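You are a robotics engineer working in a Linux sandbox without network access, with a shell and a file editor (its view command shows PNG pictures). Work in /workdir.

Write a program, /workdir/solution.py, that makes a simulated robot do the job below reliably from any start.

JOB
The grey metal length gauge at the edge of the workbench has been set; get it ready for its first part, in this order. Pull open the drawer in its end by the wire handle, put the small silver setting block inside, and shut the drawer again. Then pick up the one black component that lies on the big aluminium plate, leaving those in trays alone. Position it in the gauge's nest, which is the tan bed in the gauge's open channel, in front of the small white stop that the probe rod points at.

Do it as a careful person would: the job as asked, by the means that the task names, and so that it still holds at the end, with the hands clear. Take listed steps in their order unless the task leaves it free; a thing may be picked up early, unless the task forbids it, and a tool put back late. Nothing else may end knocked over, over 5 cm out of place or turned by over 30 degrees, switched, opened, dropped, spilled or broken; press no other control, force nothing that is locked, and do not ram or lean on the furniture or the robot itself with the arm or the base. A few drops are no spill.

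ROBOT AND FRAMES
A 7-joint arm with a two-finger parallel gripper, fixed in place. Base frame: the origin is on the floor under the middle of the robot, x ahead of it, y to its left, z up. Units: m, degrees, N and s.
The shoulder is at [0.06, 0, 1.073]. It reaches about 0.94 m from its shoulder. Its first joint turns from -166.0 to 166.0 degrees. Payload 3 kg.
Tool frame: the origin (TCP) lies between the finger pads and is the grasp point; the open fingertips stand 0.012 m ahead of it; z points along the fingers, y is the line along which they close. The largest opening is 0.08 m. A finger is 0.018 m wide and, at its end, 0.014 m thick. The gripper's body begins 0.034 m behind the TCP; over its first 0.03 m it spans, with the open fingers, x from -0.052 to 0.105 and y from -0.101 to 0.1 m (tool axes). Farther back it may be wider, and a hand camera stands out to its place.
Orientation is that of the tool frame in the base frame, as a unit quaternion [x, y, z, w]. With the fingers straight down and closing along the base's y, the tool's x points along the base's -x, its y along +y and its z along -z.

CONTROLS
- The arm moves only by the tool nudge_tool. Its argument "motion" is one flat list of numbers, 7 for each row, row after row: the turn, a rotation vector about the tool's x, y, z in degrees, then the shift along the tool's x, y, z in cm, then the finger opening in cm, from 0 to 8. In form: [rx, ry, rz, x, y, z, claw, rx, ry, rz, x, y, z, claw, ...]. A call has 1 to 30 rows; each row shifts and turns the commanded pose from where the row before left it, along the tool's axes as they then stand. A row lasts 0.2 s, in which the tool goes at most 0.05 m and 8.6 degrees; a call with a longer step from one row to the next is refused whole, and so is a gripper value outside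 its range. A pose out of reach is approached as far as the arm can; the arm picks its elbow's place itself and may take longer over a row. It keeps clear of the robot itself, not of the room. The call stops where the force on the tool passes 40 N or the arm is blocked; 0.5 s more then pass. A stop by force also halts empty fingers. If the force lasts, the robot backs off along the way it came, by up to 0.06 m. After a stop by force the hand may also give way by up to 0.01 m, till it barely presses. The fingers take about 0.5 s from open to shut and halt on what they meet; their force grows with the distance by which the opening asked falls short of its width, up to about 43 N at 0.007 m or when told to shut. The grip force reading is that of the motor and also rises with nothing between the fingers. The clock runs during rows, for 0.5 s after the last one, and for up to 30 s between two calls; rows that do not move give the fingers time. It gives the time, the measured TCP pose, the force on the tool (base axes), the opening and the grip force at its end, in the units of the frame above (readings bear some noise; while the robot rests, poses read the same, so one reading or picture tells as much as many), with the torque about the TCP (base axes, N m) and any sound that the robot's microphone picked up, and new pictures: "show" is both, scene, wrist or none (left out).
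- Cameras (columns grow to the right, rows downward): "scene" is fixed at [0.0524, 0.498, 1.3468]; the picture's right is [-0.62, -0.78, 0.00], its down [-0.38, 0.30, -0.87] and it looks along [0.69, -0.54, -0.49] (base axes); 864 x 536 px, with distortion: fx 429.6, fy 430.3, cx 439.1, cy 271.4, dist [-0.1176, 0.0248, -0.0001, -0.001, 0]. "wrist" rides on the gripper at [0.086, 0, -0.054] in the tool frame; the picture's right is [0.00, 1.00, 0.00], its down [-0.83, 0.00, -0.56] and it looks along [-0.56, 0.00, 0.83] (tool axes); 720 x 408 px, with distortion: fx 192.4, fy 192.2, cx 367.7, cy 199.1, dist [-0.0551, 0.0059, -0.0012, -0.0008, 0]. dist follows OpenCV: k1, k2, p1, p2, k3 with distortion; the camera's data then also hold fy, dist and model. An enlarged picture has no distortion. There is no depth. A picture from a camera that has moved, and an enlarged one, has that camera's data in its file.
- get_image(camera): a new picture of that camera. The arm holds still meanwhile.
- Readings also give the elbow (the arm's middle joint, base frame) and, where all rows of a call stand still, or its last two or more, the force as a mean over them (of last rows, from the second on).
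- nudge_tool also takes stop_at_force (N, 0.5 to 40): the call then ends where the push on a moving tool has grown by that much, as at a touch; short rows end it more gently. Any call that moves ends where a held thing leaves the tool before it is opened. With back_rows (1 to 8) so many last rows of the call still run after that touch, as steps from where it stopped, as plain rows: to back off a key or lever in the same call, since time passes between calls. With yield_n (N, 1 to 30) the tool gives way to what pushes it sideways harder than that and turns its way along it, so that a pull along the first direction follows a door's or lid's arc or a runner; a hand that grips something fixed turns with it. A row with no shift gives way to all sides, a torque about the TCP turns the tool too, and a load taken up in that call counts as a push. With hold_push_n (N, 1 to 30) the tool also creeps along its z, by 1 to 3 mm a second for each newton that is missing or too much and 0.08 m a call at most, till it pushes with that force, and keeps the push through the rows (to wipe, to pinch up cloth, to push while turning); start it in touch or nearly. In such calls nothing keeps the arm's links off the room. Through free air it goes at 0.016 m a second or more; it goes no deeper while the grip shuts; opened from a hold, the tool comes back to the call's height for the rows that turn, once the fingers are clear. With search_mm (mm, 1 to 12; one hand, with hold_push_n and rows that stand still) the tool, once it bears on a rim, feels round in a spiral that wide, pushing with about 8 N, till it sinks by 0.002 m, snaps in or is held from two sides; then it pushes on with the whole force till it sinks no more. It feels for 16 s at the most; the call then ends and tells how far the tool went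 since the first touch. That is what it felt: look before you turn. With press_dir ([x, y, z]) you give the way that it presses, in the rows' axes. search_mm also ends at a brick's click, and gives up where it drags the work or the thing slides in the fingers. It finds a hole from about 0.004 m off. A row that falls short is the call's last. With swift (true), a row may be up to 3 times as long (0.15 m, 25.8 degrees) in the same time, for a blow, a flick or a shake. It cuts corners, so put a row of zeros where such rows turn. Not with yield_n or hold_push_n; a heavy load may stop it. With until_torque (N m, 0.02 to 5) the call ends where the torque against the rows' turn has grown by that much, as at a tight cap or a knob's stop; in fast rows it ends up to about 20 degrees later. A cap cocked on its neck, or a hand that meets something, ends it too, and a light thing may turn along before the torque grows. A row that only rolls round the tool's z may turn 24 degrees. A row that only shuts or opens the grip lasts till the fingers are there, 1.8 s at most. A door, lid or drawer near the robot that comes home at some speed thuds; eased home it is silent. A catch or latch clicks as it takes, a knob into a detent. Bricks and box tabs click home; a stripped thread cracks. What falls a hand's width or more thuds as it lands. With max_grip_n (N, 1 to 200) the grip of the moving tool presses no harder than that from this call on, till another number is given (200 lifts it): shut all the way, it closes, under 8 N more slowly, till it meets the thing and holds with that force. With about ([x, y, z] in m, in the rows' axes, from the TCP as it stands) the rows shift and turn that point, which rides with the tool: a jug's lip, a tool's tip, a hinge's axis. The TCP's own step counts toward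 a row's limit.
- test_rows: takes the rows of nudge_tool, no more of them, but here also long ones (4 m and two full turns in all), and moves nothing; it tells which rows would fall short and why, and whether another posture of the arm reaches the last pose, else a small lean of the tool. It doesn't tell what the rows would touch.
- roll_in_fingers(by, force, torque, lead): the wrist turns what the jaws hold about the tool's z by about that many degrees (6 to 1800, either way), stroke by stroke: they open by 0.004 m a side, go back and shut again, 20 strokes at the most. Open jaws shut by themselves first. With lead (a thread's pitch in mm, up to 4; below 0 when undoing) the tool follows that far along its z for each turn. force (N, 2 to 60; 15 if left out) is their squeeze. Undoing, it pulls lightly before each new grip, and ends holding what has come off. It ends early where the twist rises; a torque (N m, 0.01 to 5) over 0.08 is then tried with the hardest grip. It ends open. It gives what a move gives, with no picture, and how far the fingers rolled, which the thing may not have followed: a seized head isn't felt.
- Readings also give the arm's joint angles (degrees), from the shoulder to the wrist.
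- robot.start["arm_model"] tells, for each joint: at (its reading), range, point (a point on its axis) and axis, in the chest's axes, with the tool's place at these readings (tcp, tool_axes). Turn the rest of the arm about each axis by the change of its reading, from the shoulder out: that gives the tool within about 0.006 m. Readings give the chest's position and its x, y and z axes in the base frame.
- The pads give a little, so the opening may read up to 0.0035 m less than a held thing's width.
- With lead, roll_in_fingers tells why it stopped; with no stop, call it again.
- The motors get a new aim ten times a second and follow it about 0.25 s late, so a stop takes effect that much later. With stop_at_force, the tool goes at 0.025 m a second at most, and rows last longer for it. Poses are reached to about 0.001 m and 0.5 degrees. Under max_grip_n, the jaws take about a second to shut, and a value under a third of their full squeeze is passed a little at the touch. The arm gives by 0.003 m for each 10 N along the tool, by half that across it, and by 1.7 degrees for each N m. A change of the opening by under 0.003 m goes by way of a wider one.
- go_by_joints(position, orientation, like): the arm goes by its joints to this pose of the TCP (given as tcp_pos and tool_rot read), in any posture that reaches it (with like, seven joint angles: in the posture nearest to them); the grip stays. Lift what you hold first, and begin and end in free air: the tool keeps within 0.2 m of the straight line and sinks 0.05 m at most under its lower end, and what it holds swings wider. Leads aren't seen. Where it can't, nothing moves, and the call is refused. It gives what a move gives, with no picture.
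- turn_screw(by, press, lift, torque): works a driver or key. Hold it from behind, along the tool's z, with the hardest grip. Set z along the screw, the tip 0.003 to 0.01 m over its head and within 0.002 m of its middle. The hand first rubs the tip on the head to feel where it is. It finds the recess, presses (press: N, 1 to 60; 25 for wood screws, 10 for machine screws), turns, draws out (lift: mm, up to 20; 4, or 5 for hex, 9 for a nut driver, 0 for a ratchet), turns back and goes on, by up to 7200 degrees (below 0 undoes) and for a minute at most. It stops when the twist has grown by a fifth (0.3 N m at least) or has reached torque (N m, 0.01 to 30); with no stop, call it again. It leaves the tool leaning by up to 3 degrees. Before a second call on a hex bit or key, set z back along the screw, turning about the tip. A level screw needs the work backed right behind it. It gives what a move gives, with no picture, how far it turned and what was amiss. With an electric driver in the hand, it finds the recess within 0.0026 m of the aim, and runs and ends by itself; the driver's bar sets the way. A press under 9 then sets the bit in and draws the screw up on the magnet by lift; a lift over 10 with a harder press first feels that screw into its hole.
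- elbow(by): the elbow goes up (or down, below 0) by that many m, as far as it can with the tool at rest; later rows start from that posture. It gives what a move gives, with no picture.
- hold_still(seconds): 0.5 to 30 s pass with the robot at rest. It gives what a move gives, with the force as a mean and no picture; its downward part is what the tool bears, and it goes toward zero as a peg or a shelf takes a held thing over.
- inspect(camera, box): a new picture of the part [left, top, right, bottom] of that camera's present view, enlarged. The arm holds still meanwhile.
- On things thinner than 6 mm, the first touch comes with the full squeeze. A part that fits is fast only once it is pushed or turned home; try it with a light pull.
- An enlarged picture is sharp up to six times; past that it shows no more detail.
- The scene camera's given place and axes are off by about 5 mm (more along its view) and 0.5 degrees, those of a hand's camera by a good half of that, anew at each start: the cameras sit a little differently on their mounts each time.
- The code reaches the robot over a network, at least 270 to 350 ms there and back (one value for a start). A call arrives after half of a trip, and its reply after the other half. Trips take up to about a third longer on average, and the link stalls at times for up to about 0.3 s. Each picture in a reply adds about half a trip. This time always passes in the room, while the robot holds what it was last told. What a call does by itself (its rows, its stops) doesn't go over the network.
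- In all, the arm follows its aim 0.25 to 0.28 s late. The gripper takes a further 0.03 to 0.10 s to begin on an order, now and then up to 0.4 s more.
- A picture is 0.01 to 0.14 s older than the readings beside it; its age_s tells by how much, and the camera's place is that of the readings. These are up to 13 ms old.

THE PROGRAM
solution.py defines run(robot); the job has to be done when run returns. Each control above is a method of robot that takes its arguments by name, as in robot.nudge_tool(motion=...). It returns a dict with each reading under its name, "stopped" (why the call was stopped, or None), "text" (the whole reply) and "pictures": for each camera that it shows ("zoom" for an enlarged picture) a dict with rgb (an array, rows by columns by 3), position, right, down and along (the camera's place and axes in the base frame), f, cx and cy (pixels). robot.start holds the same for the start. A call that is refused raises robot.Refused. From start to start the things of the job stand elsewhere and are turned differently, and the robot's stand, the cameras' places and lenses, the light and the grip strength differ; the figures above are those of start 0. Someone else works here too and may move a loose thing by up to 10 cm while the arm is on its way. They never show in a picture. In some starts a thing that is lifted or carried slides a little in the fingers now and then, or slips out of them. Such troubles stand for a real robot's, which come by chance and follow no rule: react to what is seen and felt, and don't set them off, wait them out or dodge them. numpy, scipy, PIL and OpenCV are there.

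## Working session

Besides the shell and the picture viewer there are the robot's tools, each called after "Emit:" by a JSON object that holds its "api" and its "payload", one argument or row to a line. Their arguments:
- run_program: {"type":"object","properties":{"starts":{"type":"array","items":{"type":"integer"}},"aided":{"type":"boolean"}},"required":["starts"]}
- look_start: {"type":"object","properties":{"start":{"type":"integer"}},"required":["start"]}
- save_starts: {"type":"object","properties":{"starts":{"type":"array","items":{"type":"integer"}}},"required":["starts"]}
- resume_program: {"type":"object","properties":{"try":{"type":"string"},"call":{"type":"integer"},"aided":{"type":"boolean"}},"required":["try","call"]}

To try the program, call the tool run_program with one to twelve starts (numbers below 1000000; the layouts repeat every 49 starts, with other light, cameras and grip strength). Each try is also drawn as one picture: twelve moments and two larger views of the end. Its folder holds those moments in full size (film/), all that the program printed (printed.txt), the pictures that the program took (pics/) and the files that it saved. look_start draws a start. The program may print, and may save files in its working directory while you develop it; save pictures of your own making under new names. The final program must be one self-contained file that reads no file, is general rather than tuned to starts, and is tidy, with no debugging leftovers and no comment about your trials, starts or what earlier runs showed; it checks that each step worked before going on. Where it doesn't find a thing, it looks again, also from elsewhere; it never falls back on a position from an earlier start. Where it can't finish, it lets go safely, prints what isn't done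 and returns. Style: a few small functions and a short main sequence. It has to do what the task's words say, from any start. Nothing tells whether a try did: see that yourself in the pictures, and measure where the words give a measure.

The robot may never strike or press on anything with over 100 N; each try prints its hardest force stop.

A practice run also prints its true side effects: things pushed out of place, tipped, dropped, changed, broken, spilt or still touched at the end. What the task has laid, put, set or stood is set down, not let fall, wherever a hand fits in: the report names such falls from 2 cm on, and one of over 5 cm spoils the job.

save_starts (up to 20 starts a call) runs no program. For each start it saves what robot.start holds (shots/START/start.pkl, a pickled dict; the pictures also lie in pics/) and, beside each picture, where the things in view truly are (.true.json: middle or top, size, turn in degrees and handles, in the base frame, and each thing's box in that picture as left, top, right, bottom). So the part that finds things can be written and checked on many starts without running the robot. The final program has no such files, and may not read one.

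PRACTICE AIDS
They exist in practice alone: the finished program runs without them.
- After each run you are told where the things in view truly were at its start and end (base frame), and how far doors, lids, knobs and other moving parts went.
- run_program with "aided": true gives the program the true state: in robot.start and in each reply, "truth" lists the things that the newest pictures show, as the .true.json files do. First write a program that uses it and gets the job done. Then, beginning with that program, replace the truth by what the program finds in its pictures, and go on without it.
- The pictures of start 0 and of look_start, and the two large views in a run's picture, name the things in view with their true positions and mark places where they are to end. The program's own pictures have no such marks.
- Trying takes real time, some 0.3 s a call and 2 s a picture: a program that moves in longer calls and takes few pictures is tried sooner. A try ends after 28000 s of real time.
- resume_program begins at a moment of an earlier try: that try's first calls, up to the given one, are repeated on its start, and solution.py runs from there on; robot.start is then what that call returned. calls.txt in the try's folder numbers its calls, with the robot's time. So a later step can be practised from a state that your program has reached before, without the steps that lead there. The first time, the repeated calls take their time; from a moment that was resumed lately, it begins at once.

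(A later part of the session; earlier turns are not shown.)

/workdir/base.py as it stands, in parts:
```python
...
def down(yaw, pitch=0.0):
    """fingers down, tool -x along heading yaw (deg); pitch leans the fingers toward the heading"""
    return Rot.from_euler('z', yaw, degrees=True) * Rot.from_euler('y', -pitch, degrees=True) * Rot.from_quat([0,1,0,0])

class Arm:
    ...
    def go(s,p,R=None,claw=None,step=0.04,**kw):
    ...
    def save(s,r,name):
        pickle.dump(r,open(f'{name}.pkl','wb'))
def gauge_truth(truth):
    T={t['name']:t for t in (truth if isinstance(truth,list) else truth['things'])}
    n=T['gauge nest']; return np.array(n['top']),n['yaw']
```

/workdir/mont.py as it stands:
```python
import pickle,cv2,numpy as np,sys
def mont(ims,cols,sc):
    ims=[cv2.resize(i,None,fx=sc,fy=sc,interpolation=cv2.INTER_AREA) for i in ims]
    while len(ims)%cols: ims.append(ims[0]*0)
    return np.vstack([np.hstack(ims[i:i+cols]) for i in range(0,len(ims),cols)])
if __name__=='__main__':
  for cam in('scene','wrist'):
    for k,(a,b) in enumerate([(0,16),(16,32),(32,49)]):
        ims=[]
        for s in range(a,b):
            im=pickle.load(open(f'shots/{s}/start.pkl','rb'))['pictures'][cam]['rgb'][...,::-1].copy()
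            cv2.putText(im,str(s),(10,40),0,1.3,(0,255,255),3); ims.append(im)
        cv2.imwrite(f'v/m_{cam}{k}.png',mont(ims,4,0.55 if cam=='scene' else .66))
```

Emit:
{"api": "run_program", "payload": {
  "starts": [0],
  "aided": true
}}

```text
start 0: the program ran to its end; ended at 29 s after 21 calls; force stops 0; side effects: none; picture: runs/005_start0/film.png
truly, at the start (base frame, m): gauge drawer middle [0.554, -0.231, 0.79], slid to 0.0 (shut 0.0, open 0.15); setting block middle [0.495, -0.251, 0.837], turned -6.0 degrees; finished component middle [0.814, -0.371, 0.868], turned -36.0 degrees; gauge nest top [0.75, -0.255, 0.832], turned 0.0 degrees
truly, at the end (base frame, m): gauge drawer middle [0.554, -0.231, 0.79], slid to 0.0 (shut 0.0, open 0.15); setting block middle [0.495, -0.251, 0.837], turned -6.0 degrees; gauge drawer tray top [0.54, -0.231, 0.778], turned 0.0 degrees; finished component middle [0.814, -0.371, 0.868], turned -36.0 degrees; gauge nest top [0.75, -0.255, 0.832], turned 0.0 degrees; finished component middle [0.684, -0.432, 0.824], turned 1.0 degrees; finished component middle [0.651, -0.389, 0.824], turned 0.0 degrees; finished component middle [0.684, -0.388, 0.807], turned -1.0 degrees; second far bristle tips middle [0.631, -0.548, 0.928], slid to -0.0 (shut 0.0, open 0.028); finished component middle [0.618, -0.389, 0.824], turned -1.0 degrees; blister tray middle [0.618, -0.452, 0.839], turned 0.0 degrees; second far bristle tuft middle [0.631, -0.548, 0.895], turned to -0.0 degrees (shut 0.0, open 50.0); steel rod middle [0.671, -0.236, 0.836], turned 0.0 degrees; finished component middle [0.684, -0.474, 0.807], turned 1.0 degrees; first far bristle tips middle [0.6, -0.554, 0.928], slid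 to -0.0 (shut 0.0, open 0.028); blister tray middle [0.618, -0.453, 0.822], turned 0.0 degrees
truly, parts that move: gauge drawer slides from 0 (shut) to 150 (open) mm: 0 at the start, 0 to 0 on the way, 0 at the end; gauge probe slides from 0 (shut) to 36 (open) mm: -0 at the start, -0 to -0 on the way, -0 at the end; reset button slides from 0 (shut) to 4 (open) mm: -0 at the start, -0 to -0 on the way, -0 at the end; second far bristle tips slides from 0 (shut) to 28 (open) mm: -0 at the start, -0 to -0 on the way, -0 at the end; second far bristle tuft turns from 0 (shut) to 50 (open) degrees: -0 at the start, -0 to -0 on the way, -0 at the end; first far bristle tips slides from 0 (shut) to 28 (open) mm: -0 at the start, -0 to -0 on the way, -0 at the end; far nipper jaw turns from 0 (shut) to 7 (open) degrees: 7 at the start, 7 to 7 on the way, 7 at the end
'])
go [ 0.75  -0.255  0.932] err mm [ 1.  -1.4 -0.9] rot 0.5 F [0.1, 0.5, -0.9] w 0.08 None [-13.0, 42.8, -10.1, 76.4, 7.3, 61.7, -23.8]
{'position': array([ 0.6652, -0.2551,  0.9856]), 'right': array([ 0.005 ,  1.    , -0.0047]), 'down': array([ 0.829 , -0.0015,  0.5593]), 'along': array([ 0.5593, -0.0067, -0.8289]), 'f': 416.4, 'cx': 377.5, 'cy': 364.7, 'age_s': 0.042, 'rgb': (411, 720, 3)} dict_keys(['stopped', 'text', '2.16 times; it has an f, cx and cy of its own', 'truth', 'pictures'])
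go [ 0.75  -0.255  0.952] err mm [-1.3 -0.8 -0.1] rot 0.2 F [1.1, -0.6, -1.2] w 0.08 None [-2.8, 43.0, -24.7, 76.4, 18.5, 64.5, 60.6]
{'position': array([ 0.7491, -0.1691,  1.0064]), 'right': array([ 1.0e+00, -1.0e-04,  1.9e-03]), 'down': array([-0.0012, -0.8281,  0.5606]), 'along': array([ 0.0016, -0.5606, -0.8281]), 'f': 416.4, 'cx': 377.5, 'cy': 364.7, 'age_s': 0.04, 'rgb': (411, 720, 3)} dict_keys(['stopped', 'text', '2.16 times; it has an f, cx and cy of its own', 'truth', 'pictures'])
go [ 0.6   -0.255  0.952] err mm [ 5.7 -0.1 -1.2] rot 0.16 F [1.0, 0.4, 0.9] w 0.08 None [4.8, 20.0, -31.6, 114.1, 13.7, 49.5, 55.7]
{'position': array([ 0.6056, -0.1685,  1.0053]), 'right': array([ 1.0e+00, -3.0e-04,  2.5e-03]), 'down': array([-0.0016, -0.828 ,  0.5608]), 'along': array([ 0.0019, -0.5608, -0.828 ]), 'f': 348.5, 'cx': 374.9, 'cy': 399.7, 'age_s': 0.033, 'rgb': (411, 720, 3)} dict_keys(['stopped', 'text', '1.81 times; it has an f, cx and cy of its own', 'truth', 'pictures'])
go [ 0.45  -0.255  0.932] err mm [-4.6 -2.7 -0.9] rot 0.36 F [0.4, 0.1, -1.2] w 0.08 None [-4.3, -1.5, -29.6, 143.5, -1.0, 37.9, -33.3]
{'position': array([ 0.3595, -0.2572,  0.9862]), 'right': array([1.0e-04, 1.0e+00, 3.4e-03]), 'down': array([ 0.8269, -0.002 ,  0.5623]), 'along': array([ 0.5623,  0.0028, -0.8269]), 'f': 278.1, 'cx': 371.9, 'cy': 317.6, 'age_s': 0.027, 'rgb': (411, 720, 3)} dict_keys(['stopped', 'text', '1.45 times; it has an f, cx and cy of its own', 'truth', 'pictures'])
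go [ 0.8   -0.405  1.032] err mm [-73.2  30.1 -17.3] rot 2.21 F [-0.1, 1.0, 2.1] w 0.08 None [-22.6, 63.0, -19.8, 27.8, 13.3, 97.1, -32.1]
{'position': array([ 0.6484, -0.3751,  1.0799]), 'right': array([ 0.e+00,  1.e+00, -8.e-04]), 'down': array([8.963e-01, 3.000e-04, 4.434e-01]), 'along': array([ 4.434e-01, -6.000e-04, -8.963e-01]), 'f': 278.1, 'cx': 371.9, 'cy': 317.6, 'age_s': 0.034, 'rgb': (411, 720, 3)} dict_keys(['stopped', 'text', '1.45 times; it has an f, cx and cy of its own', 'truth', 'pictures'])
```

```bash
cd /workdir; ls runs/005_start0 runs/005_start0/pics; head -c 3000 runs/005_start0/printed.txt; cat runs/005_start0/calls.txt | cut -c1-200; python3 - <<'E'
import pickle,cv2,glob
from mont import mont
import os
d='runs/005_start0/'
f=lambda n:(glob.glob(d+n)+glob.glob(d+'*/'+n))[0]
ims=[]
for k in range(7):
    ims.append(pickle.load(open(f(f'e{k}.pkl'),'rb'))['pictures']['wrist']['rgb'][:408,:,::-1])
    z=pickle.load(open(f(f'z{k}.pkl'),'rb'))['pictures']['zoom']['rgb'][:408,:,::-1]
    ims.append(cv2.resize(z,(720,408)))
cv2.imwrite('v/a.png',mont(ims[:8],2,1)); cv2.imwrite('v/b.png',mont(ims[8:],2,1))
E
```

```text
runs/005_start0:
calls.txt
e0.pkl
e1.pkl
e2.pkl
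e3.pkl
e4.pkl
e5.pkl
e6.pkl
film
film.png
pics
printed.txt
solution.py
z0.pkl
z1.pkl
z2.pkl
z3.pkl
z4.pkl
z5.pkl
z6.pkl

runs/005_start0/pics:
000_scene.json
000_scene.png
000_wrist.json
000_wrist.png
002_wrist.json
002_wrist.png
003_zoom.json
003_zoom.png
006_wrist.json
006_wrist.png
007_zoom.json
007_zoom.png
009_wrist.json
009_wrist.png
010_zoom.json
010_zoom.png
013_wrist.json
013_wrist.png
014_zoom.json
014_zoom.png
016_wrist.json
016_wrist.png
017_zoom.json
017_zoom.png
020_wrist.json
020_wrist.png
021_zoom.json
021_zoom.png
023_wrist.json
023_wrist.png
024_zoom.json
024_zoom.png
[{'name': 'gauge drawer', 'centre': [0.554, -0.231, 0.79], 'handles': [[0.45, -0.243, 0.815]], 'moves': 'slides', 'axis': [-1.0, 0.0, 0.0], 'now': 0.0, 'shut_open': [0.0, 0.15]}, {'name': 'setting block', 'centre': [0.495, -0.251, 0.837], 'size': [0.026, 0.02, 0.009], 'yaw': -6.0, 'tilt': 0, 'foot_top_z': [0.833, 0.842]}, {'name': 'finished component', 'centre': [0.814, -0.371, 0.868], 'size': [0.024, 0.026, 0.006], 'yaw': -36.0, 'tilt': 0, 'foot_top_z': [0.865, 0.871]}, {'name': 'gauge nest', 'top': [0.75, -0.255, 0.832], 'size': [0.048, 0.029], 'yaw': 0.0}]
go [ 0.7   -0.255  1.082] err mm [-0.8  0.9  1.1] rot 0.0 F [0.7, -0.5, 0.8] w 0.08 None [-9.4, 25.8, -15.6, 82.0, 7.0, 73.2, -25.6]
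{'position': array([ 0.6131, -0.2539,  1.1375]), 'right': array([1.8e-03, 1.0e+00, 9.0e-04]), 'down': array([ 0.8262, -0.0019,  0.5634]), 'along': array([ 5.634e-01, -2.000e-04, -8.262e-01]), 'f': 348.5, 'cx': 374.9, 'cy': 399.7, 'age_s': 0.053, 'rgb': (411, 720, 3)} dict_keys(['stopped', 'text', '1.81 times; it has an f, cx and cy of its own', 'truth', 'pictures'])
go [ 0.79  -0.255  0.962] err mm [-30.2   1.9  39. ] rot 6.79 F [-0.8, 0.0, 0.1] w 0.08 None [-15.5, 66.3, -13.4, 22.2, 7.6, 104.5, -21.2]
{'position': array([ 0.6886, -0.2526,  1.074 ]), 'right': array([0.0029, 1.    , 0.0024]), 'down': array([ 0.9337, -0.0036,  0.3581]), 'along': array([ 0.3581,  0.0013, -0.9337]), 'f': 416.4, 'cx': 377.5, 'cy': 364.7, 'age_s': 0.027, 'rgb': (411, 720, 3)} dict_keys(['stopped', 'text', '2.16 times; it has an f, cx and cy of its own', 'truth', 'pictures'])
go [ 0.75  -0.255  0.932] err mm [ 1.  -1.4 -0.9] rot 0.5 F [0.1, 0.5, -0.9] w 0.08 None [-13.0, 42.8, -10.1, 76.4, 7.3, 61.7, -23.8]
{'position': array([ 0.6652, -0.2551,  0.9856]), 'right': array([ 0.005 ,  1.    , -0.0047]), 'down': array([ 0.829 , -0.0015,  0.5593]), 'along': array([ 0.5593, -0.0067, -0.8289]), 'f': 416.4, 'cx': 377.5, 'cy': 364.7, 'age_s': 0.042, 'rgb': (411, 720, 3)} dict_keys(['stopped', 'text', '2.16 times; it has an f, cx and cy of its own', 'truth', 'pictures'])
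go [ 0.75  -0.255  0.952] err mm [-1.3 -0.8 -0.1] rot 0.2 F [1.1, -0.6, -1.2] w 0.08 None [-2.8, 43.0, -24.7, 76.4, 18.5, 64.5, 60.6]
{'position': array([ 0.7491, -0.1691,  1.0064]), 'right': array([ 1.0e+00, -1.0e-04,  1.9e-03]), 'down': array([-0.0012, -0.8281,  0.5606]), 'along': array([ 0.0016, -0.5606, -0.8281]), 'f': 416.4, 'cx': 377.5, 'cy': 364.7, 'age_s': 0.04, 'rgb': (411, 720, 3)} dict_keys(['stopped', 'text', '2.16 times; it has an f, cx and cy of its own', 'truth', 'pictures'])
go [ 0.6   -0.255  0.952] err mm [ 5.7 -0.1 -1.2] rot 0.16 F [1.0, 0.4, 0.9] w 0.08 None [4.8, 20.0, -31.6, 114.1, 13.7, 49.5, 55.7]
{'position': array([ 0.6056, -0.1685,  1.0053]), 'right': array([ 1.0e+00, -3.0e-04,  2.5e-03]), 'down': array([-0.0016, -0.828 ,  0.5608]), 'along': array([ 0.0019, -0.5608, -0.828 ]), 'f': 348.5, 'cx': 374.9, 'cy': 399.7, 'age_s': 0.033, 'rgb': (411, 720, 3)} dict_keys(['stopped', 'text', '1.81 times; it has a1 3.7 s nudge_tool
2 4.1 s get_image
3 4.6 s inspect
4 7.7 s nudge_tool
5 8.1 s get_image
6 8.6 s inspect
7 10.7 s nudge_tool
8 11.2 s get_image
9 11.7 s inspect
10 15.3 s nudge_tool
11 15.7 s get_image
12 16.3 s inspect
13 19.1 s nudge_tool
14 19.5 s get_image
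15 20.0 s inspect
16 23.5 s nudge_tool
17 23.8 s get_image
18 24.4 s inspect
19 27.4 s nudge_tool
20 27.7 s get_image
21 28.4 s inspect
```

View /workdir/v/a.png

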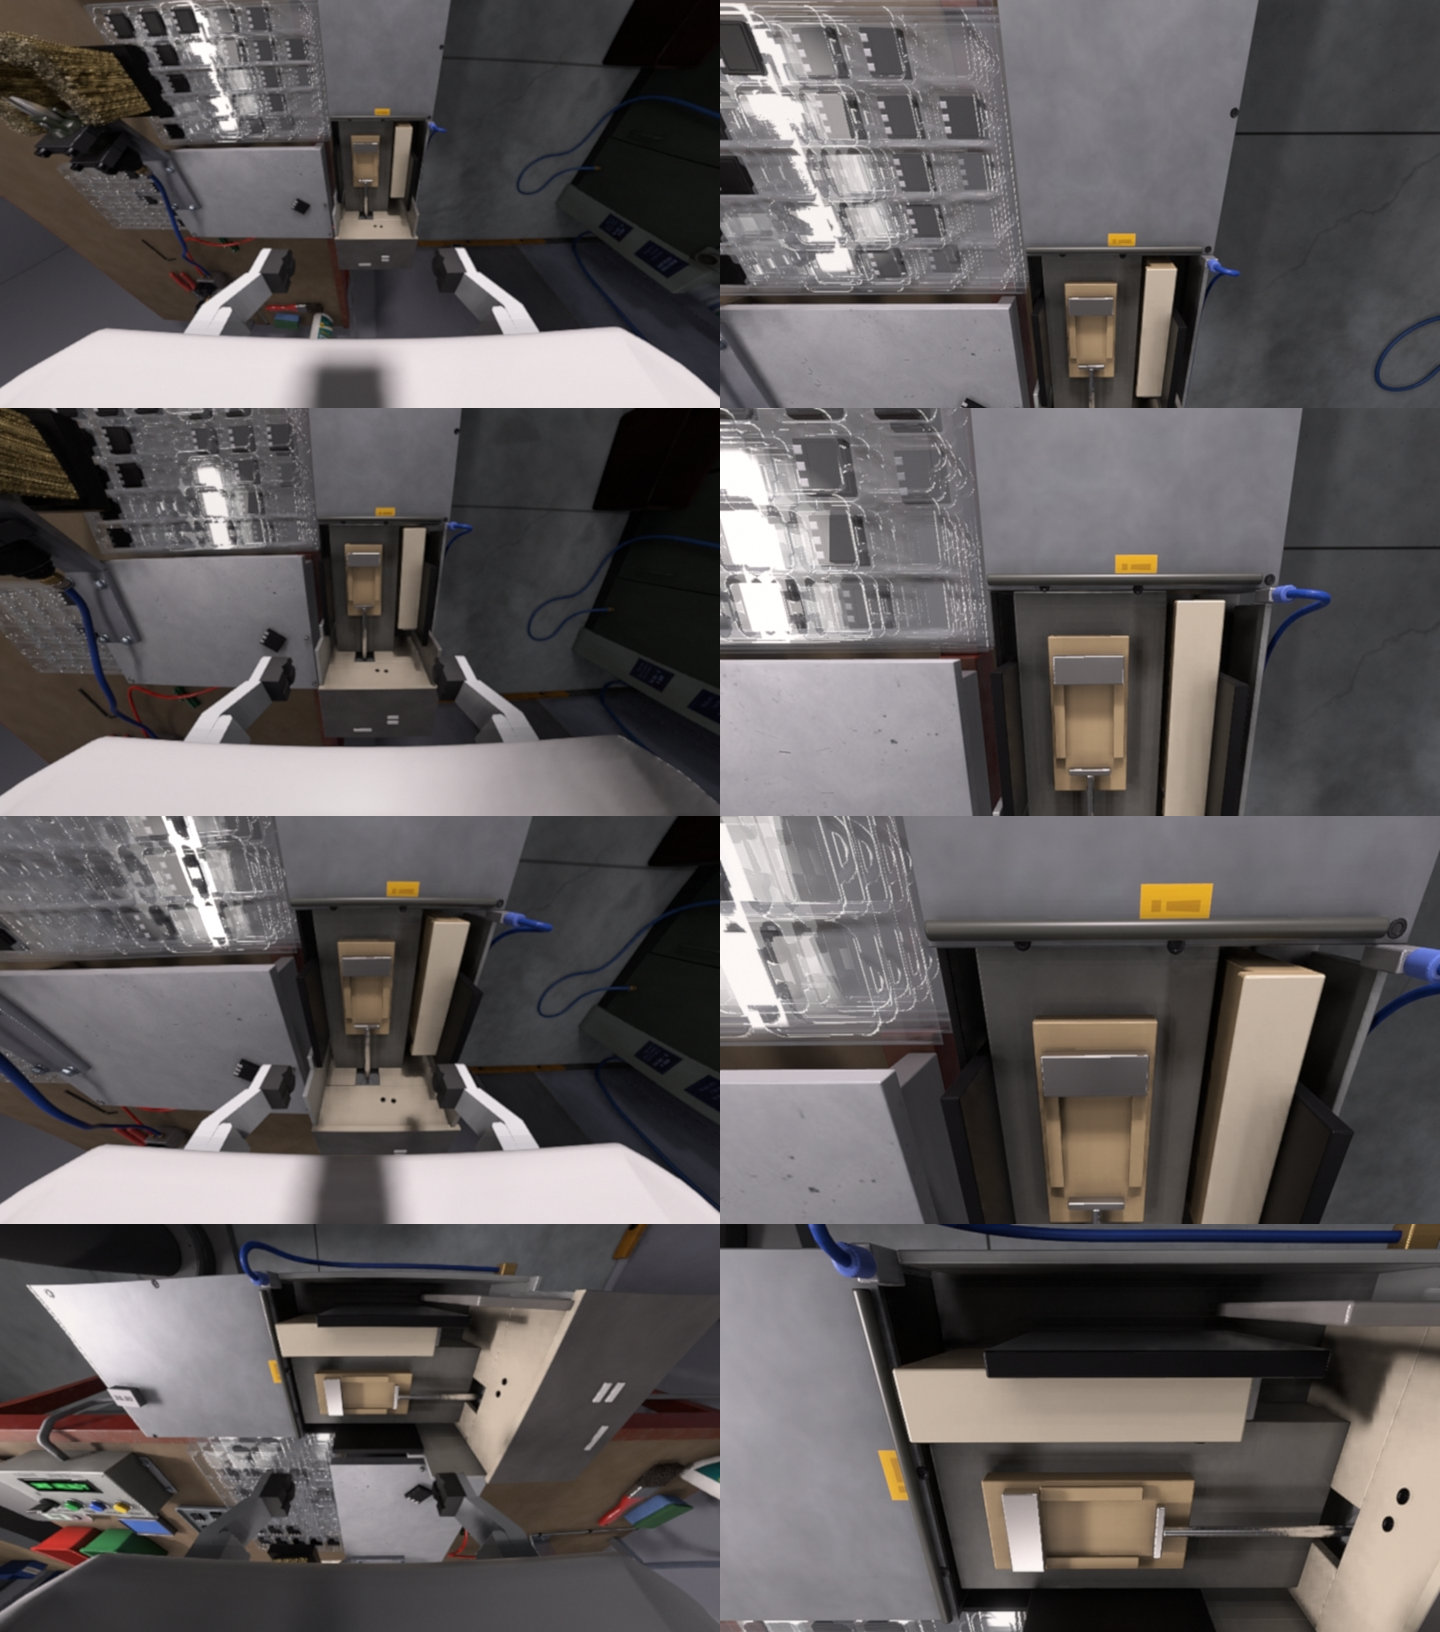

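View /workdir/v/b.png

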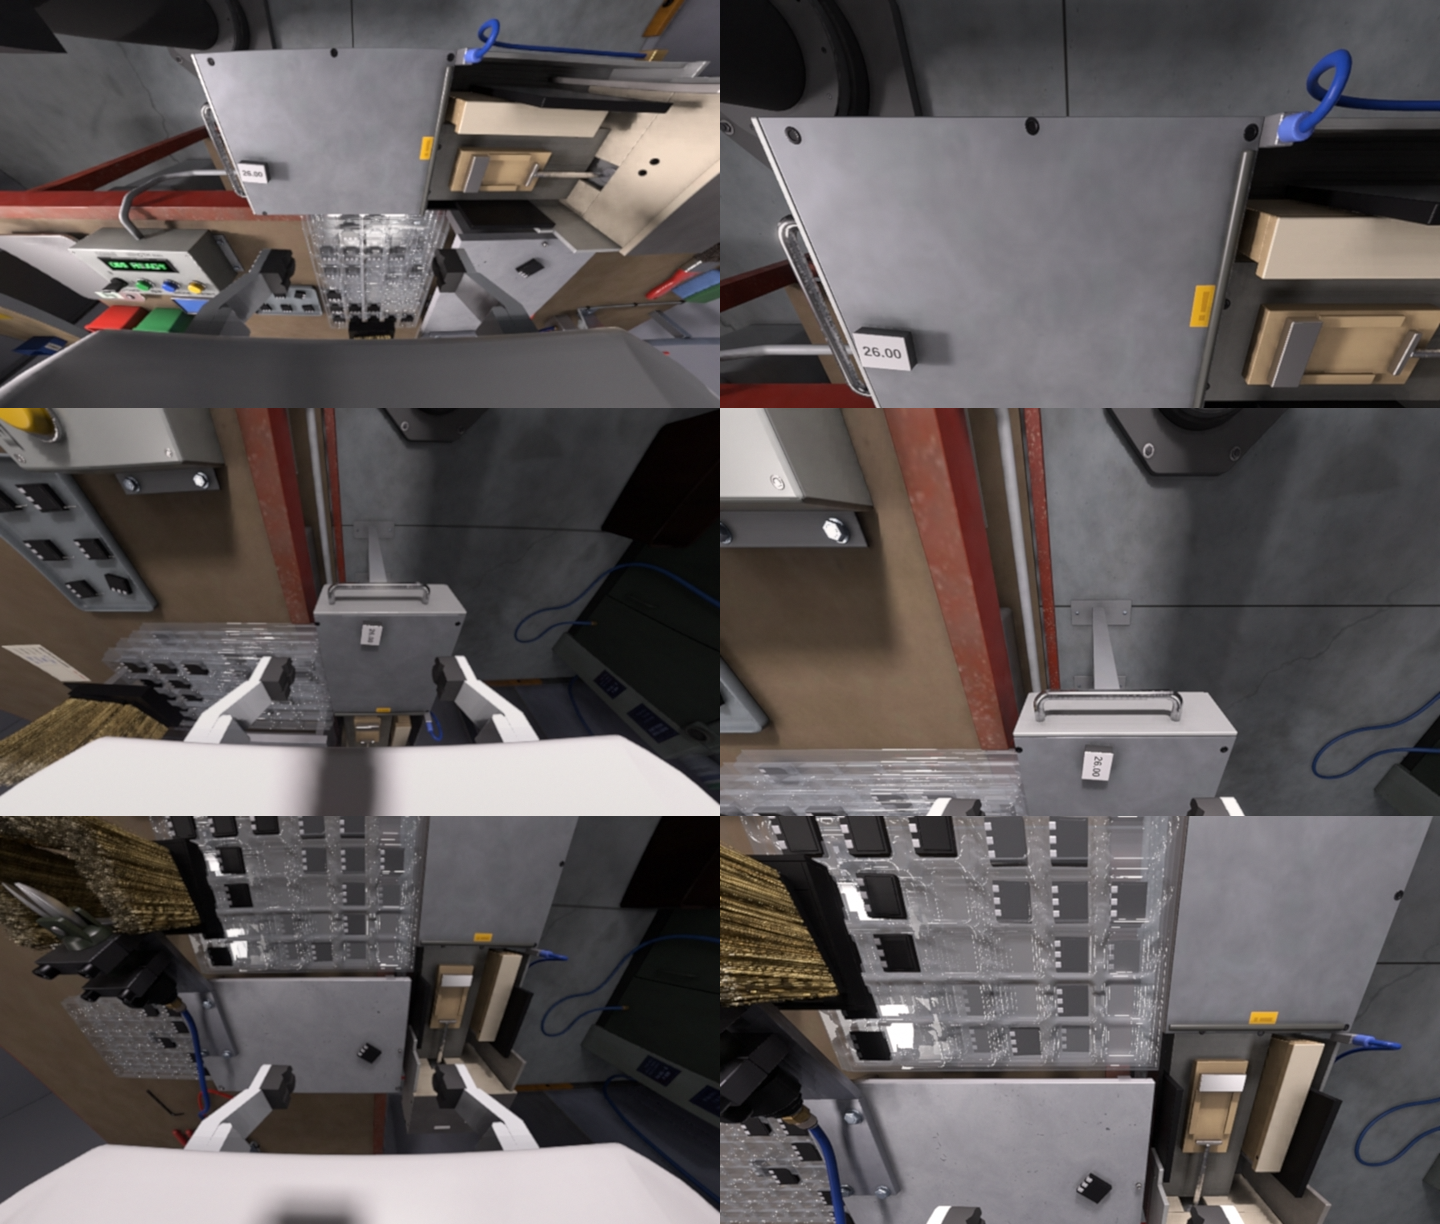

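```bash
cd /workdir; cat > geo.py <<'E'
import pickle,numpy as np,cv2
def load(run,n):
    r=pickle.load(open(f'{run}/{n}.pkl','rb')); return list(r['pictures'].values())[0]
def K(p): return np.array([[p['f'],0,p['cx']],[0,p.get('fy',p['f']),p['cy']],[0,0,1.]])
def ray(p,uv):
    xy=cv2.undistortPointsIter(np.array([[uv]],float),K(p),np.array(p.get('dist',np.zeros(5)),float),None,None,(3,50,1e-9))[0,0]
    d=xy[0]*p['right']+xy[1]*p['down']+p['along']; return d/np.linalg.norm(d)
def tri(obs):
    A=np.zeros((3,3));b=np.zeros(3)
    for p,uv in obs:
        d=ray(p,uv);M=np.eye(3)-np.outer(d,d);A+=M;b+=M@p['position']
    X=np.linalg.solve(A,b)
    res=[np.linalg.norm(np.cross(ray(p,uv),X-p['position'])) for p,uv in obs]
    return X,max(res)
def hit(p,uv,z):
    d=ray(p,uv); return p['position']+d*(z-p['position'][2])/d[2]
def proj(p,X):
    d=np.asarray(X)-p['position']; z=d@p['along']; x=d@p['right']/z; y=d@p['down']/z
    k=p.get('dist',np.zeros(5)); r2=x*x+y*y; q=1+k[0]*r2+k[1]*r2*r2+k[4]*r2**3
    xd=x*q+2*k[2]*x*y+k[3]*(r2+2*x*x); yd=y*q+k[2]*(r2+2*y*y)+2*k[3]*x*y
    return np.stack([p['f']*xd+p['cx'],p.get('fy',p['f'])*yd+p['cy']],-1)
E
python3 - <<'E'
from geo import *
run='runs/005_start0'
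P={f'{a}{k}':load(run,f'{a}{k}') for a in 'ez' for k in range(7)}
N=np.array([.75,-.255,.832])
def T(name,**o):
    obs=[]
    for k,(u,v) in o.items():
        i=int(k[1]); v-=408*(i%4)
        if k[0]=='z': u-=720; v*=411/408 if False else 1
        obs.append((P[k],(u,v)))
    X,r=tri(obs); print(name,np.round((X-N)*1000,1),'res %.1f'%(r*1000))
T('Lwall near out',z3=(986,1350),z2=(1353,1132),z6=(1341,1100),z1=(1248,683))
T('Lwall near in',z3=(987,1376),z2=(1336,1130),z6=(1328,1099))
T('Lwall far in',z3=(1328,1376),z6=(1280,1196))
T('Rwall near',z2=(943,1098),z6=(1157,1083),z1=(990,672))
T('cream near in',z3=(909,1441),z2=(1243,973),z6=(1300,1039),z1=(1177,601))
T('cream near out',z3=(894,1371),z2=(1324,974),z6=(1325,1040),z1=(1224,601))
T('cream far in',z3=(1243,1441),z6=(1260,1171))
T('tower near L',e3=(584,1291),e2=(459,1131),e1=(437,688),e0=(416,239),e6=(517,1089))
T('tower near R',e3=(489,1481),e2=(315,1131),e1=(320,688),e0=(337,239))
T('tower far R',e1=(322,734),e0=(342,269))
T('plate near L',z2=(891,1071),z6=(1153,1079),z1=(960,659))
T('bed near R',z2=(1033,1020),z3=(993,1567),z1=(1049,636),z6=(1196,1060))
T('bed near L',z2=(1158,1020),z3=(984,1481),z1=(1128,636),z6=(1248,1061))
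T('bed far R',z3=(1184,1567),z1=(1056,790),z6=(1184,1152))
T('bed far L',z3=(1193,1481),z1=(1126,790),z6=(1232,1152))
T('stop near R',z2=(1042,1056),z3=(1008,1571),z1=(1054,657))
T('stop far L',z2=(1146,1096),z3=(1038,1494),z1=(1122,684))
T('tip R',z2=(1069,1202),z3=(1157,1557),z1=(1069,771))
T('tip L',z2=(1124,1202),z3=(1161,1509),z1=(1109,771))
T('sticker',z2=(1176,901),z3=(893,1475),z1=(1136,564),z6=(1264,1018),z4=(1202,306),z0=(1121,240))
T('screw1',z2=(1396,928),z1=(1269,579),z4=(1252,132),z0=(1207,249))
T('screw2',z0=(1233,113),z4=(1032,126),z6=(1398,895))
T('screw3',z4=(794,135),z5=(1224,749))
T('screw4',e4=(264,213),z5=(1019,749))
T('front top L',z4=(752,118),z5=(1237,734))
T('handle L',z4=(786,228),z5=(1176,694))
T('handle R',z4=(860,390),z5=(1042,694))
E
```

```text
Lwall near out [-29.6  74.5  43. ] res 2.3
Lwall near in [-29.8  68.2  41.5] res 3.4
Lwall far in [74.8 67.  26.9] res 1.9
Rwall near [-28.4 -59.4   4.2] res 5.6
cream near in [-68.6  43.6  17.1] res 2.6
cream near out [-68.1  67.   15.4] res 2.1
cream far in [52.6 45.3 18.6] res 0.2
tower near L [109.3  87.9  65.2] res 4.6
tower near R [110.3 -53.2  65.3] res 1.8
tower far R [102.  -37.  131.5] res 2.7
plate near L [-39.  -68.9  19.4] res 0.8
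bed near R [-50.2 -24.6  -6.4] res 3.6
bed near L [-49.4  20.9  -5.4] res 1.8
bed far R [ 44.5 -23.6  -5.3] res 1.5
bed far L [41.6 22.5  0.6] res 2.2
stop near R [-40.4 -19.6   7.4] res 3.3
stop far L [-24.4  17.9   4.6] res 2.4
tip R [ 29.  -14.2   1.2] res 1.5
tip L [28.8 10.6  1.8] res 1.5
sticker [-86.1  24.   -3.6] res 3.5
screw1 [-77.5  96.8  -8. ] res 1.8
screw2 [-166.9   98.4   -6.3] res 2.7
screw3 [-263.8   94.9   -1.9] res 1.2
screw4 [-265.4  -52.7   -1.3] res 1.2
front top L [-277.4  100.2   -1.6] res 1.2
handle L [-298.8   58.8  -20.6] res 1.0
handle R [-298.6  -36.8  -20.7] res 0.0
```

```bash
cd /workdir; cat > ex2.py <<'E'
from geo import proj
def run(robot):
    a=Arm(robot)
    c=robot.start['pictures']['scene']
    P=np.array([0.42,0.16,1.15])
    v=P-c['position']; v/=np.linalg.norm(v)
    z=np.array([0,0,-1.]); z-=v*(z@v); z/=np.linalg.norm(z)
    k=0
    for R,claw in [(np.c_[v*-1,np.cross(z,-v),z],0.08),(np.c_[v*-1,np.cross(z,-v),z],0.025),(np.c_[np.cross(v,z),v,z],0.025)]:
        R=Rot.from_matrix(R)
        a.go(P,R,claw); a.go(P,R,claw)
        for s,cz in((110,-0.05),(40,-0.01)):
            u=proj(c,a.p+a.R.apply([0,0,cz]))
            r=robot.inspect(camera='scene',box=[int(u[0]-s*1.3),int(u[1]-s),int(u[0]+s*1.3),int(u[1]+s)]); r['pose']=(a.p,a.R.as_quat()); a.save(r,f'h{k}'); k+=1
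E
cat base.py geo.py <(tail -n +2 ex2.py) > solution.py
```

```text
(no output)
```

Emit:
{"api": "run_program", "payload": {
  "starts": [0],
  "aided": true
}}

```text
start 0: the program ran to its end; ended at 14 s after 12 calls; force stops 0; side effects: none; picture: runs/006_start0/film.png
truly, at the start (base frame, m): gauge drawer middle [0.554, -0.231, 0.79], slid to 0.0 (shut 0.0, open 0.15); setting block middle [0.495, -0.251, 0.837], turned -6.0 degrees; finished component middle [0.814, -0.371, 0.868], turned -36.0 degrees; gauge nest top [0.75, -0.255, 0.832], turned 0.0 degrees
truly, at the end (base frame, m): gauge drawer middle [0.554, -0.231, 0.79], slid to 0.0 (shut 0.0, open 0.15); setting block middle [0.495, -0.251, 0.837], turned -6.0 degrees; finished component middle [0.814, -0.371, 0.868], turned -36.0 degrees; gauge nest top [0.75, -0.255, 0.832], turned 0.0 degrees
truly, parts that move: gauge drawer slides from 0 (shut) to 150 (open) mm: 0 at the start, 0 to 0 on the way, 0 at the end
go [0.42 0.16 1.15] err mm [-0.6  1.2  2. ] rot 0.41 F [-0.6, 0.2, -0.8] w 0.08 None [8.2, -23.2, 5.9, 129.8, 20.0, 86.0, 52.7]
go [0.42 0.16 1.15] err mm [-0.4 -0.6 -0.6] rot 0.52 F [-0.1, -0.3, 0.3] w 0.08 None [8.2, -23.0, 5.7, 129.9, 19.8, 86.0, 51.7]
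go [0.42 0.16 1.15] err mm [ 0.9 -0.3 -0.4] rot 0.3 F [-1.1, -0.6, -0.4] w 0.0249 None [8.1, -23.0, 5.7, 130.0, 20.1, 85.6, 52.2]
go [0.42 0.16 1.15] err mm [ 0.   0.1 -0.6] rot 0.23 F [0.1, -0.3, -0.1] w 0.0249 None [8.2, -23.0, 5.8, 130.0, 20.0, 85.7, 51.8]
go [0.42 0.16 1.15] err mm [-0.5  0.  -1.9] rot 0.37 F [0.4, 1.1, -0.8] w 0.0249 None [-53.7, -42.9, 51.7, 126.9, 42.6, 103.3, 118.8]
go [0.42 0.16 1.15] err mm [ 1.1 -1.1  1.6] rot 0.45 F [0.4, 0.6, 0.0] w 0.0249 None [-55.5, -44.1, 52.0, 126.4, 43.6, 104.5, 117.5]
```

```bash
cd /workdir; python3 - <<'E'
from geo import *
from scipy.spatial.transform import Rotation as Rot
run='runs/006_start0'
ims=[]
for k,ax,ext,z0,z1 in((2,1,.13,-.17,.03),(4,0,.13,-.17,.03),(3,1,.052,-.06,.02),(5,0,.052,-.06,.02)):
    r=pickle.load(open(f'{run}/h{k}.pkl','rb')); p=r['pictures']['zoom']; P,q=r['pose']; R=Rot.from_quat(q)
    W,H=910,700
    a,z=np.meshgrid(np.linspace(-ext,ext,W),np.linspace(z0,z1,H))
    X=np.zeros((H,W,3)); X[...,ax]=a; X[...,2]=z
    uv=proj(p,R.apply(X.reshape(-1,3))+P).reshape(H,W,2).astype('f4')
    im=cv2.remap(p['rgb'][...,::-1],uv[...,0],uv[...,1],cv2.INTER_CUBIC).copy()
    st=.02 if ext>.1 else .01
    for v in np.arange(-.2,.2,st):
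        x=int((v+ext)/2/ext*(W-1)); y=int((v-z0)/(z1-z0)*(H-1))
        cv2.line(im,(x,0),(x,H),(0,160,0),1); cv2.line(im,(0,y),(W,y),(0,160,0),1)
        cv2.putText(im,'%d'%round(v*1000),(x+2,12),0,.4,(0,255,255)); cv2.putText(im,'%d'%round(v*1000),(2,y-2),0,.4,(0,255,255))
    ims.append(im)
cv2.imwrite('v/a.png',np.vstack([np.hstack(ims[:2]),np.hstack(ims[2:])]))
E
```

```text
(no output)
```

View /workdir/v/a.png

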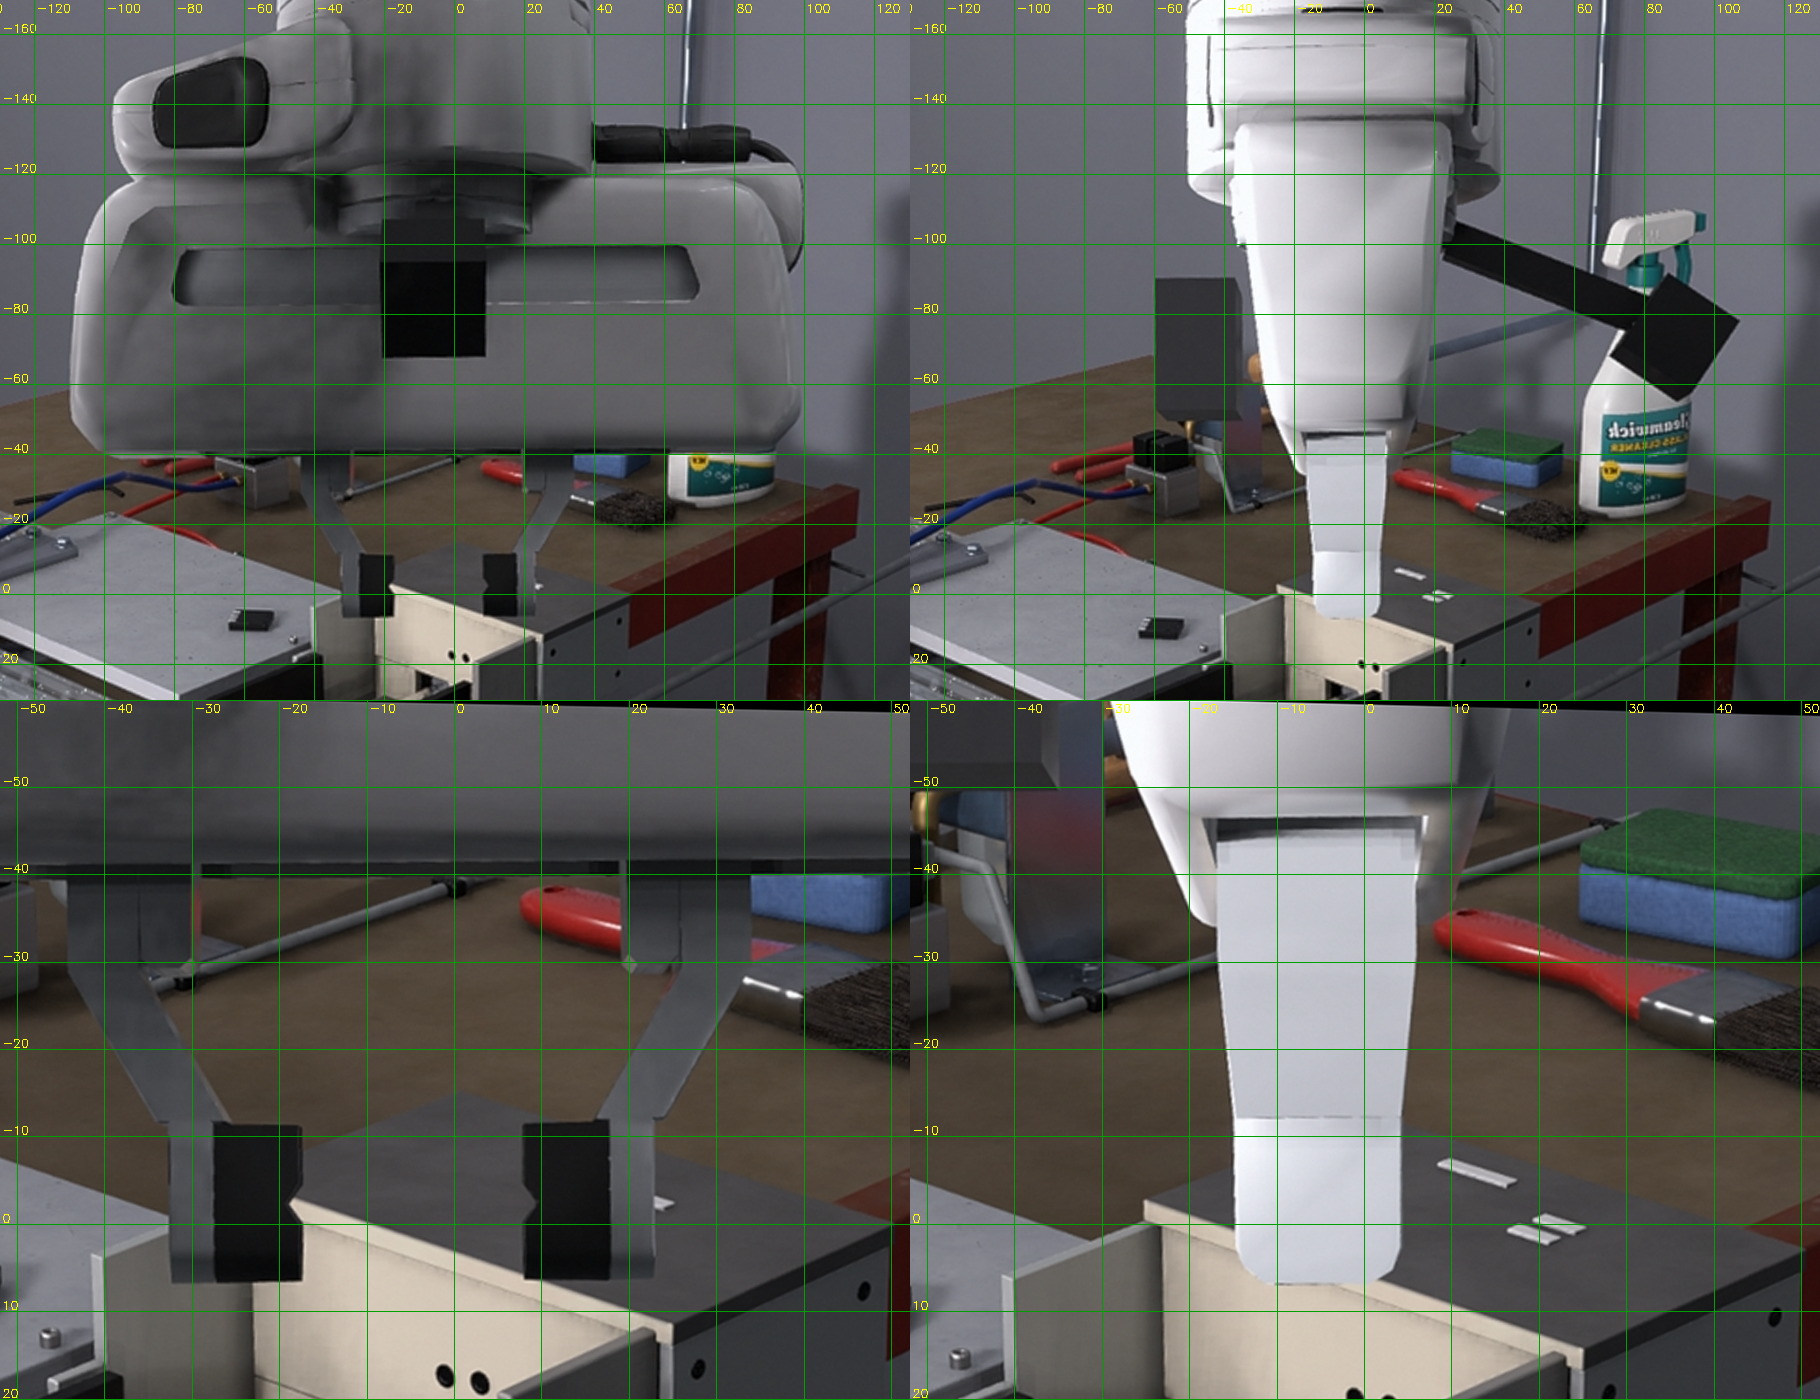

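```bash
cd /workdir; cat > ex3.py <<'E'
def run(robot):
    a=Arm(robot)
    N,yaw=gauge_truth(robot.start['truth'])
    G=Rot.from_euler('z',yaw,degrees=True)
    W=lambda x,y,z: N+G.apply([x,y,z])
    cp,cR=a.p,a.R
    def show(t,r):
        print(t,np.round((np.array(r['tcp_pos'])-cp)*1000,1),np.round((cR.inv()*Rot.from_quat(r['tool_rot'])).as_rotvec(degrees=True),2),r['t'],r['stopped'],r['joint angles'],r['contact_force'])
    def go(p,R,step=0.04):
        nonlocal cp,cR
        rv=(cR.inv()*R).as_rotvec(degrees=True)
        n=max(1,int(np.ceil(max(np.linalg.norm(p-cp)/step,np.linalg.norm(rv)/8))))
        out=[]
        for i in range(n):
            Ri=cR*Rot.from_rotvec(rv*i/n,degrees=True)
            out+=[*(rv/n),*(Ri.inv().apply(p-cp)/n*100),8]
        r=robot.nudge_tool(motion=[float(x) for x in out]); cp,cR=p,R
        show('move',r); return r
    for (x,y,z,dy) in [(-0.1,0,.2,0),(-0.15,0,.15,-90),(-.15,0,.149,-90),(-.15,0,.148,-90),(-.15,0,.147,-90),(-.149,0,.147,-90),(-.148,0,.147,-90),(-.148,0,.1,-90),(-.1,0,.1,-90),(-0.15,0,.15,0),(-0.15,0,.15,60)]:
        go(W(x,y,z),down(yaw+dy))
        show('hold',robot.hold_still(seconds=0.5))
        show('hold',robot.hold_still(seconds=1.5))
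        show('zero',robot.nudge_tool(motion=[0,0,0,0,0,0,8]))
    r=robot.test_rows(motion=[0,0,0,0,0,20,8,0,0,0,-90,0,0,8]); print(r)
    r=robot.test_rows(motion=[0,0,0,0,0,2,8]); print(r)
    r=robot.test_rows(motion=[0,0,170,0,0,2,8]); print(r)
    r=robot.test_rows(motion=[0,0,-170,0,0,2,8]); print(r)
    r=robot.hold_still(seconds=.5); print(r)
E
cat base.py geo.py ex3.py > solution.py
```

```text
(no output)
```

Emit:
{"api": "run_program", "payload": {
  "starts": [33],
  "aided": true
}}

```text
start 33: the program ran to its end; ended at 74 s after 49 calls; force stops 0; side effects: none; picture: runs/007_start33/film.png
truly, at the start (base frame, m): gauge drawer middle [0.454, -0.281, 0.79], slid to 0.0 (shut 0.0, open 0.15); setting block middle [0.501, -0.271, 0.837], turned 120.0 degrees; gauge drawer tray top [0.44, -0.281, 0.778], turned 0.0 degrees; finished component middle [0.73, -0.534, 0.868], turned 154.0 degrees; gauge nest top [0.65, -0.305, 0.832], turned 0.0 degrees; steel rod middle [0.571, -0.286, 0.836], turned 0.0 degrees; finished component middle [0.485, -0.396, 0.824], turned 0.0 degrees; thin air tube middle [0.652, -0.196, 0.821]; finished component middle [0.485, -0.396, 0.807], turned 0.0 degrees; finished component middle [0.518, -0.396, 0.807], turned 1.0 degrees; finished component middle [0.485, -0.439, 0.824], turned 1.0 degrees; finished component middle [0.452, -0.438, 0.824], turned -1.0 degrees; finished component middle [0.518, -0.439, 0.824], turned -1.0 degrees; finished component middle [0.551, -0.439, 0.824], turned 0.0 degrees; gauge probe middle [0.731, -0.305, 0.836], slid to -0.0 (shut 0.0, open 0.036); nylon shim middle [0.809, -0.268, 0.902], turned 0.0 degrees
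truly, at the end (base frame, m): gauge drawer middle [0.454, -0.281, 0.79], slid to 0.0 (shut 0.0, open 0.15); setting block middle [0.501, -0.271, 0.837], turned 120.0 degrees; finished component middle [0.73, -0.534, 0.868], turned 154.0 degrees; gauge nest top [0.65, -0.305, 0.832], turned 0.0 degrees; steel rod middle [0.571, -0.286, 0.836], turned 0.0 degrees; finished component middle [0.485, -0.396, 0.824], turned 0.0 degrees; finished component middle [0.485, -0.396, 0.807], turned 0.0 degrees; finished component middle [0.518, -0.396, 0.807], turned 1.0 degrees; finished component middle [0.485, -0.439, 0.824], turned 1.0 degrees; finished component middle [0.518, -0.439, 0.824], turned -1.0 degrees; finished component middle [0.452, -0.438, 0.824], turned -1.0 degrees; finished component middle [0.551, -0.439, 0.824], turned 0.0 degrees; finished component middle [0.584, -0.438, 0.807], turned -1.0 degrees; finished component middle [0.485, -0.482, 0.824], turned -2.0 degrees; finished component middle [0.452, -0.481, 0.824], turned 1.0 degrees; blister tray middle [0.518, -0.502, 0.839], turned 0.0 degrees
truly, parts that move: gauge drawer slides from 0 (shut) to 150 (open) mm: 0 at the start, 0 to 0 on the way, 0 at the end; gauge probe slides from 0 (shut) to 36 (open) mm: -0 at the start, -0 to -0 on the way, -0 at the end
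41.9, 127.4, 4.9, 48.4, -98.1], 'elbow': [0.1591, -0.0469, 1.3802], 'chest position': [-0.0001, 0.0, 1.0729], 'chest axes': [[1.0, 0.0, 0.0], [0.0, 1.0, 0.0], [0.0, 0.0, 1.0]], 'truth': [{'name': 'gauge drawer', 'centre': [0.454, -0.281, 0.79], 'handles': [[0.35, -0.293, 0.815]], 'moves': 'slides', 'axis': [-1.0, 0.0, 0.0], 'now': 0.0, 'shut_open': [0.0, 0.15]}, {'name': 'setting block', 'centre': [0.501, -0.271, 0.837], 'size': [0.026, 0.02, 0.009], 'yaw': 120.0, 'tilt': 0, 'foot_top_z': [0.833, 0.842]}, {'name': 'gauge drawer tray', 'top': [0.44, -0.281, 0.778], 'size': [0.11, 0.128], 'yaw': 0.0}, {'name': 'finished component', 'centre': [0.73, -0.534, 0.868], 'size': [0.024, 0.026, 0.006], 'yaw': 154.0, 'tilt': 0, 'foot_top_z': [0.865, 0.871]}, {'name': 'gauge nest', 'top': [0.65, -0.305, 0.832], 'size': [0.048, 0.029], 'yaw': 0.0}, {'name': 'steel rod', 'centre': [0.571, -0.286, 0.836], 'size': [0.006, 0.145, 0.006], 'yaw': 0.0, 'tilt': 0, 'foot_top_z': [0.833, 0.839]}, {'name': 'finished component', 'centre': [0.485, -0.396, 0.824], 'size': [0.024, 0.026, 0.006], 'yaw': 0.0, 'tilt': 0, 'foot_top_z': [0.82, 0.827]}, {'name': 'finished component', 'centre': [0.485, -0.396, 0.807], 'size': [0.024, 0.026, 0.006], 'yaw': 0.0, 'tilt': 0, 'foot_top_z': [0.803, 0.81]}, {'name': 'finished component', 'centre': [0.518, -0.396, 0.807], 'size': [0.024, 0.026, 0.006], 'yaw': 1.0, 'tilt': 0, 'foot_top_z': [0.803, 0.81]}, {'name': 'finished component', 'centre': [0.485, -0.439, 0.824], 'size': [0.024, 0.026, 0.006], 'yaw': 1.0, 'tilt': 0, 'foot_top_z': [0.82, 0.827]}, {'name': 'finished component', 'centre': [0.518, -0.439, 0.824], 'size': [0.024, 0.026, 0.006], 'yaw': -1.0, 'tilt': 0, 'foot_top_z': [0.82, 0.827]}, {'name': 'finished component', 'centre': [0.452, -0.438, 0.824], 'size':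 [0.024, 0.026, 0.006], 'yaw': -1.0, 'tilt': 0, 'foot_top_z': [0.82, 0.827]}, {'name': 'finished component', 'centre': [0.551, -0.439, 0.824], 'size': [0.024, 0.026, 0.006], 'yaw': 0.0, 'tilt': 0, 'foot_top_z': [0.82, 0.827]}, {'name': 'finished component', 'centre': [0.584, -0.438, 0.807], 'size': [0.024, 0.026, 0.006], 'yaw': -1.0, 'tilt': 0, 'foot_top_z': [0.803, 0.81]}, {'name': 'finished component', 'centre': [0.485, -0.482, 0.824], 'size': [0.024, 0.026, 0.006], 'yaw': -2.0, 'tilt': 0, 'foot_top_z': [0.82, 0.827]}, {'name': 'finished component', 'centre': [0.452, -0.481, 0.824], 'size': [0.024, 0.026, 0.006], 'yaw': 1.0, 'tilt': 0, 'foot_top_z': [0.82, 0.827]}], 'pictures': {}}
```

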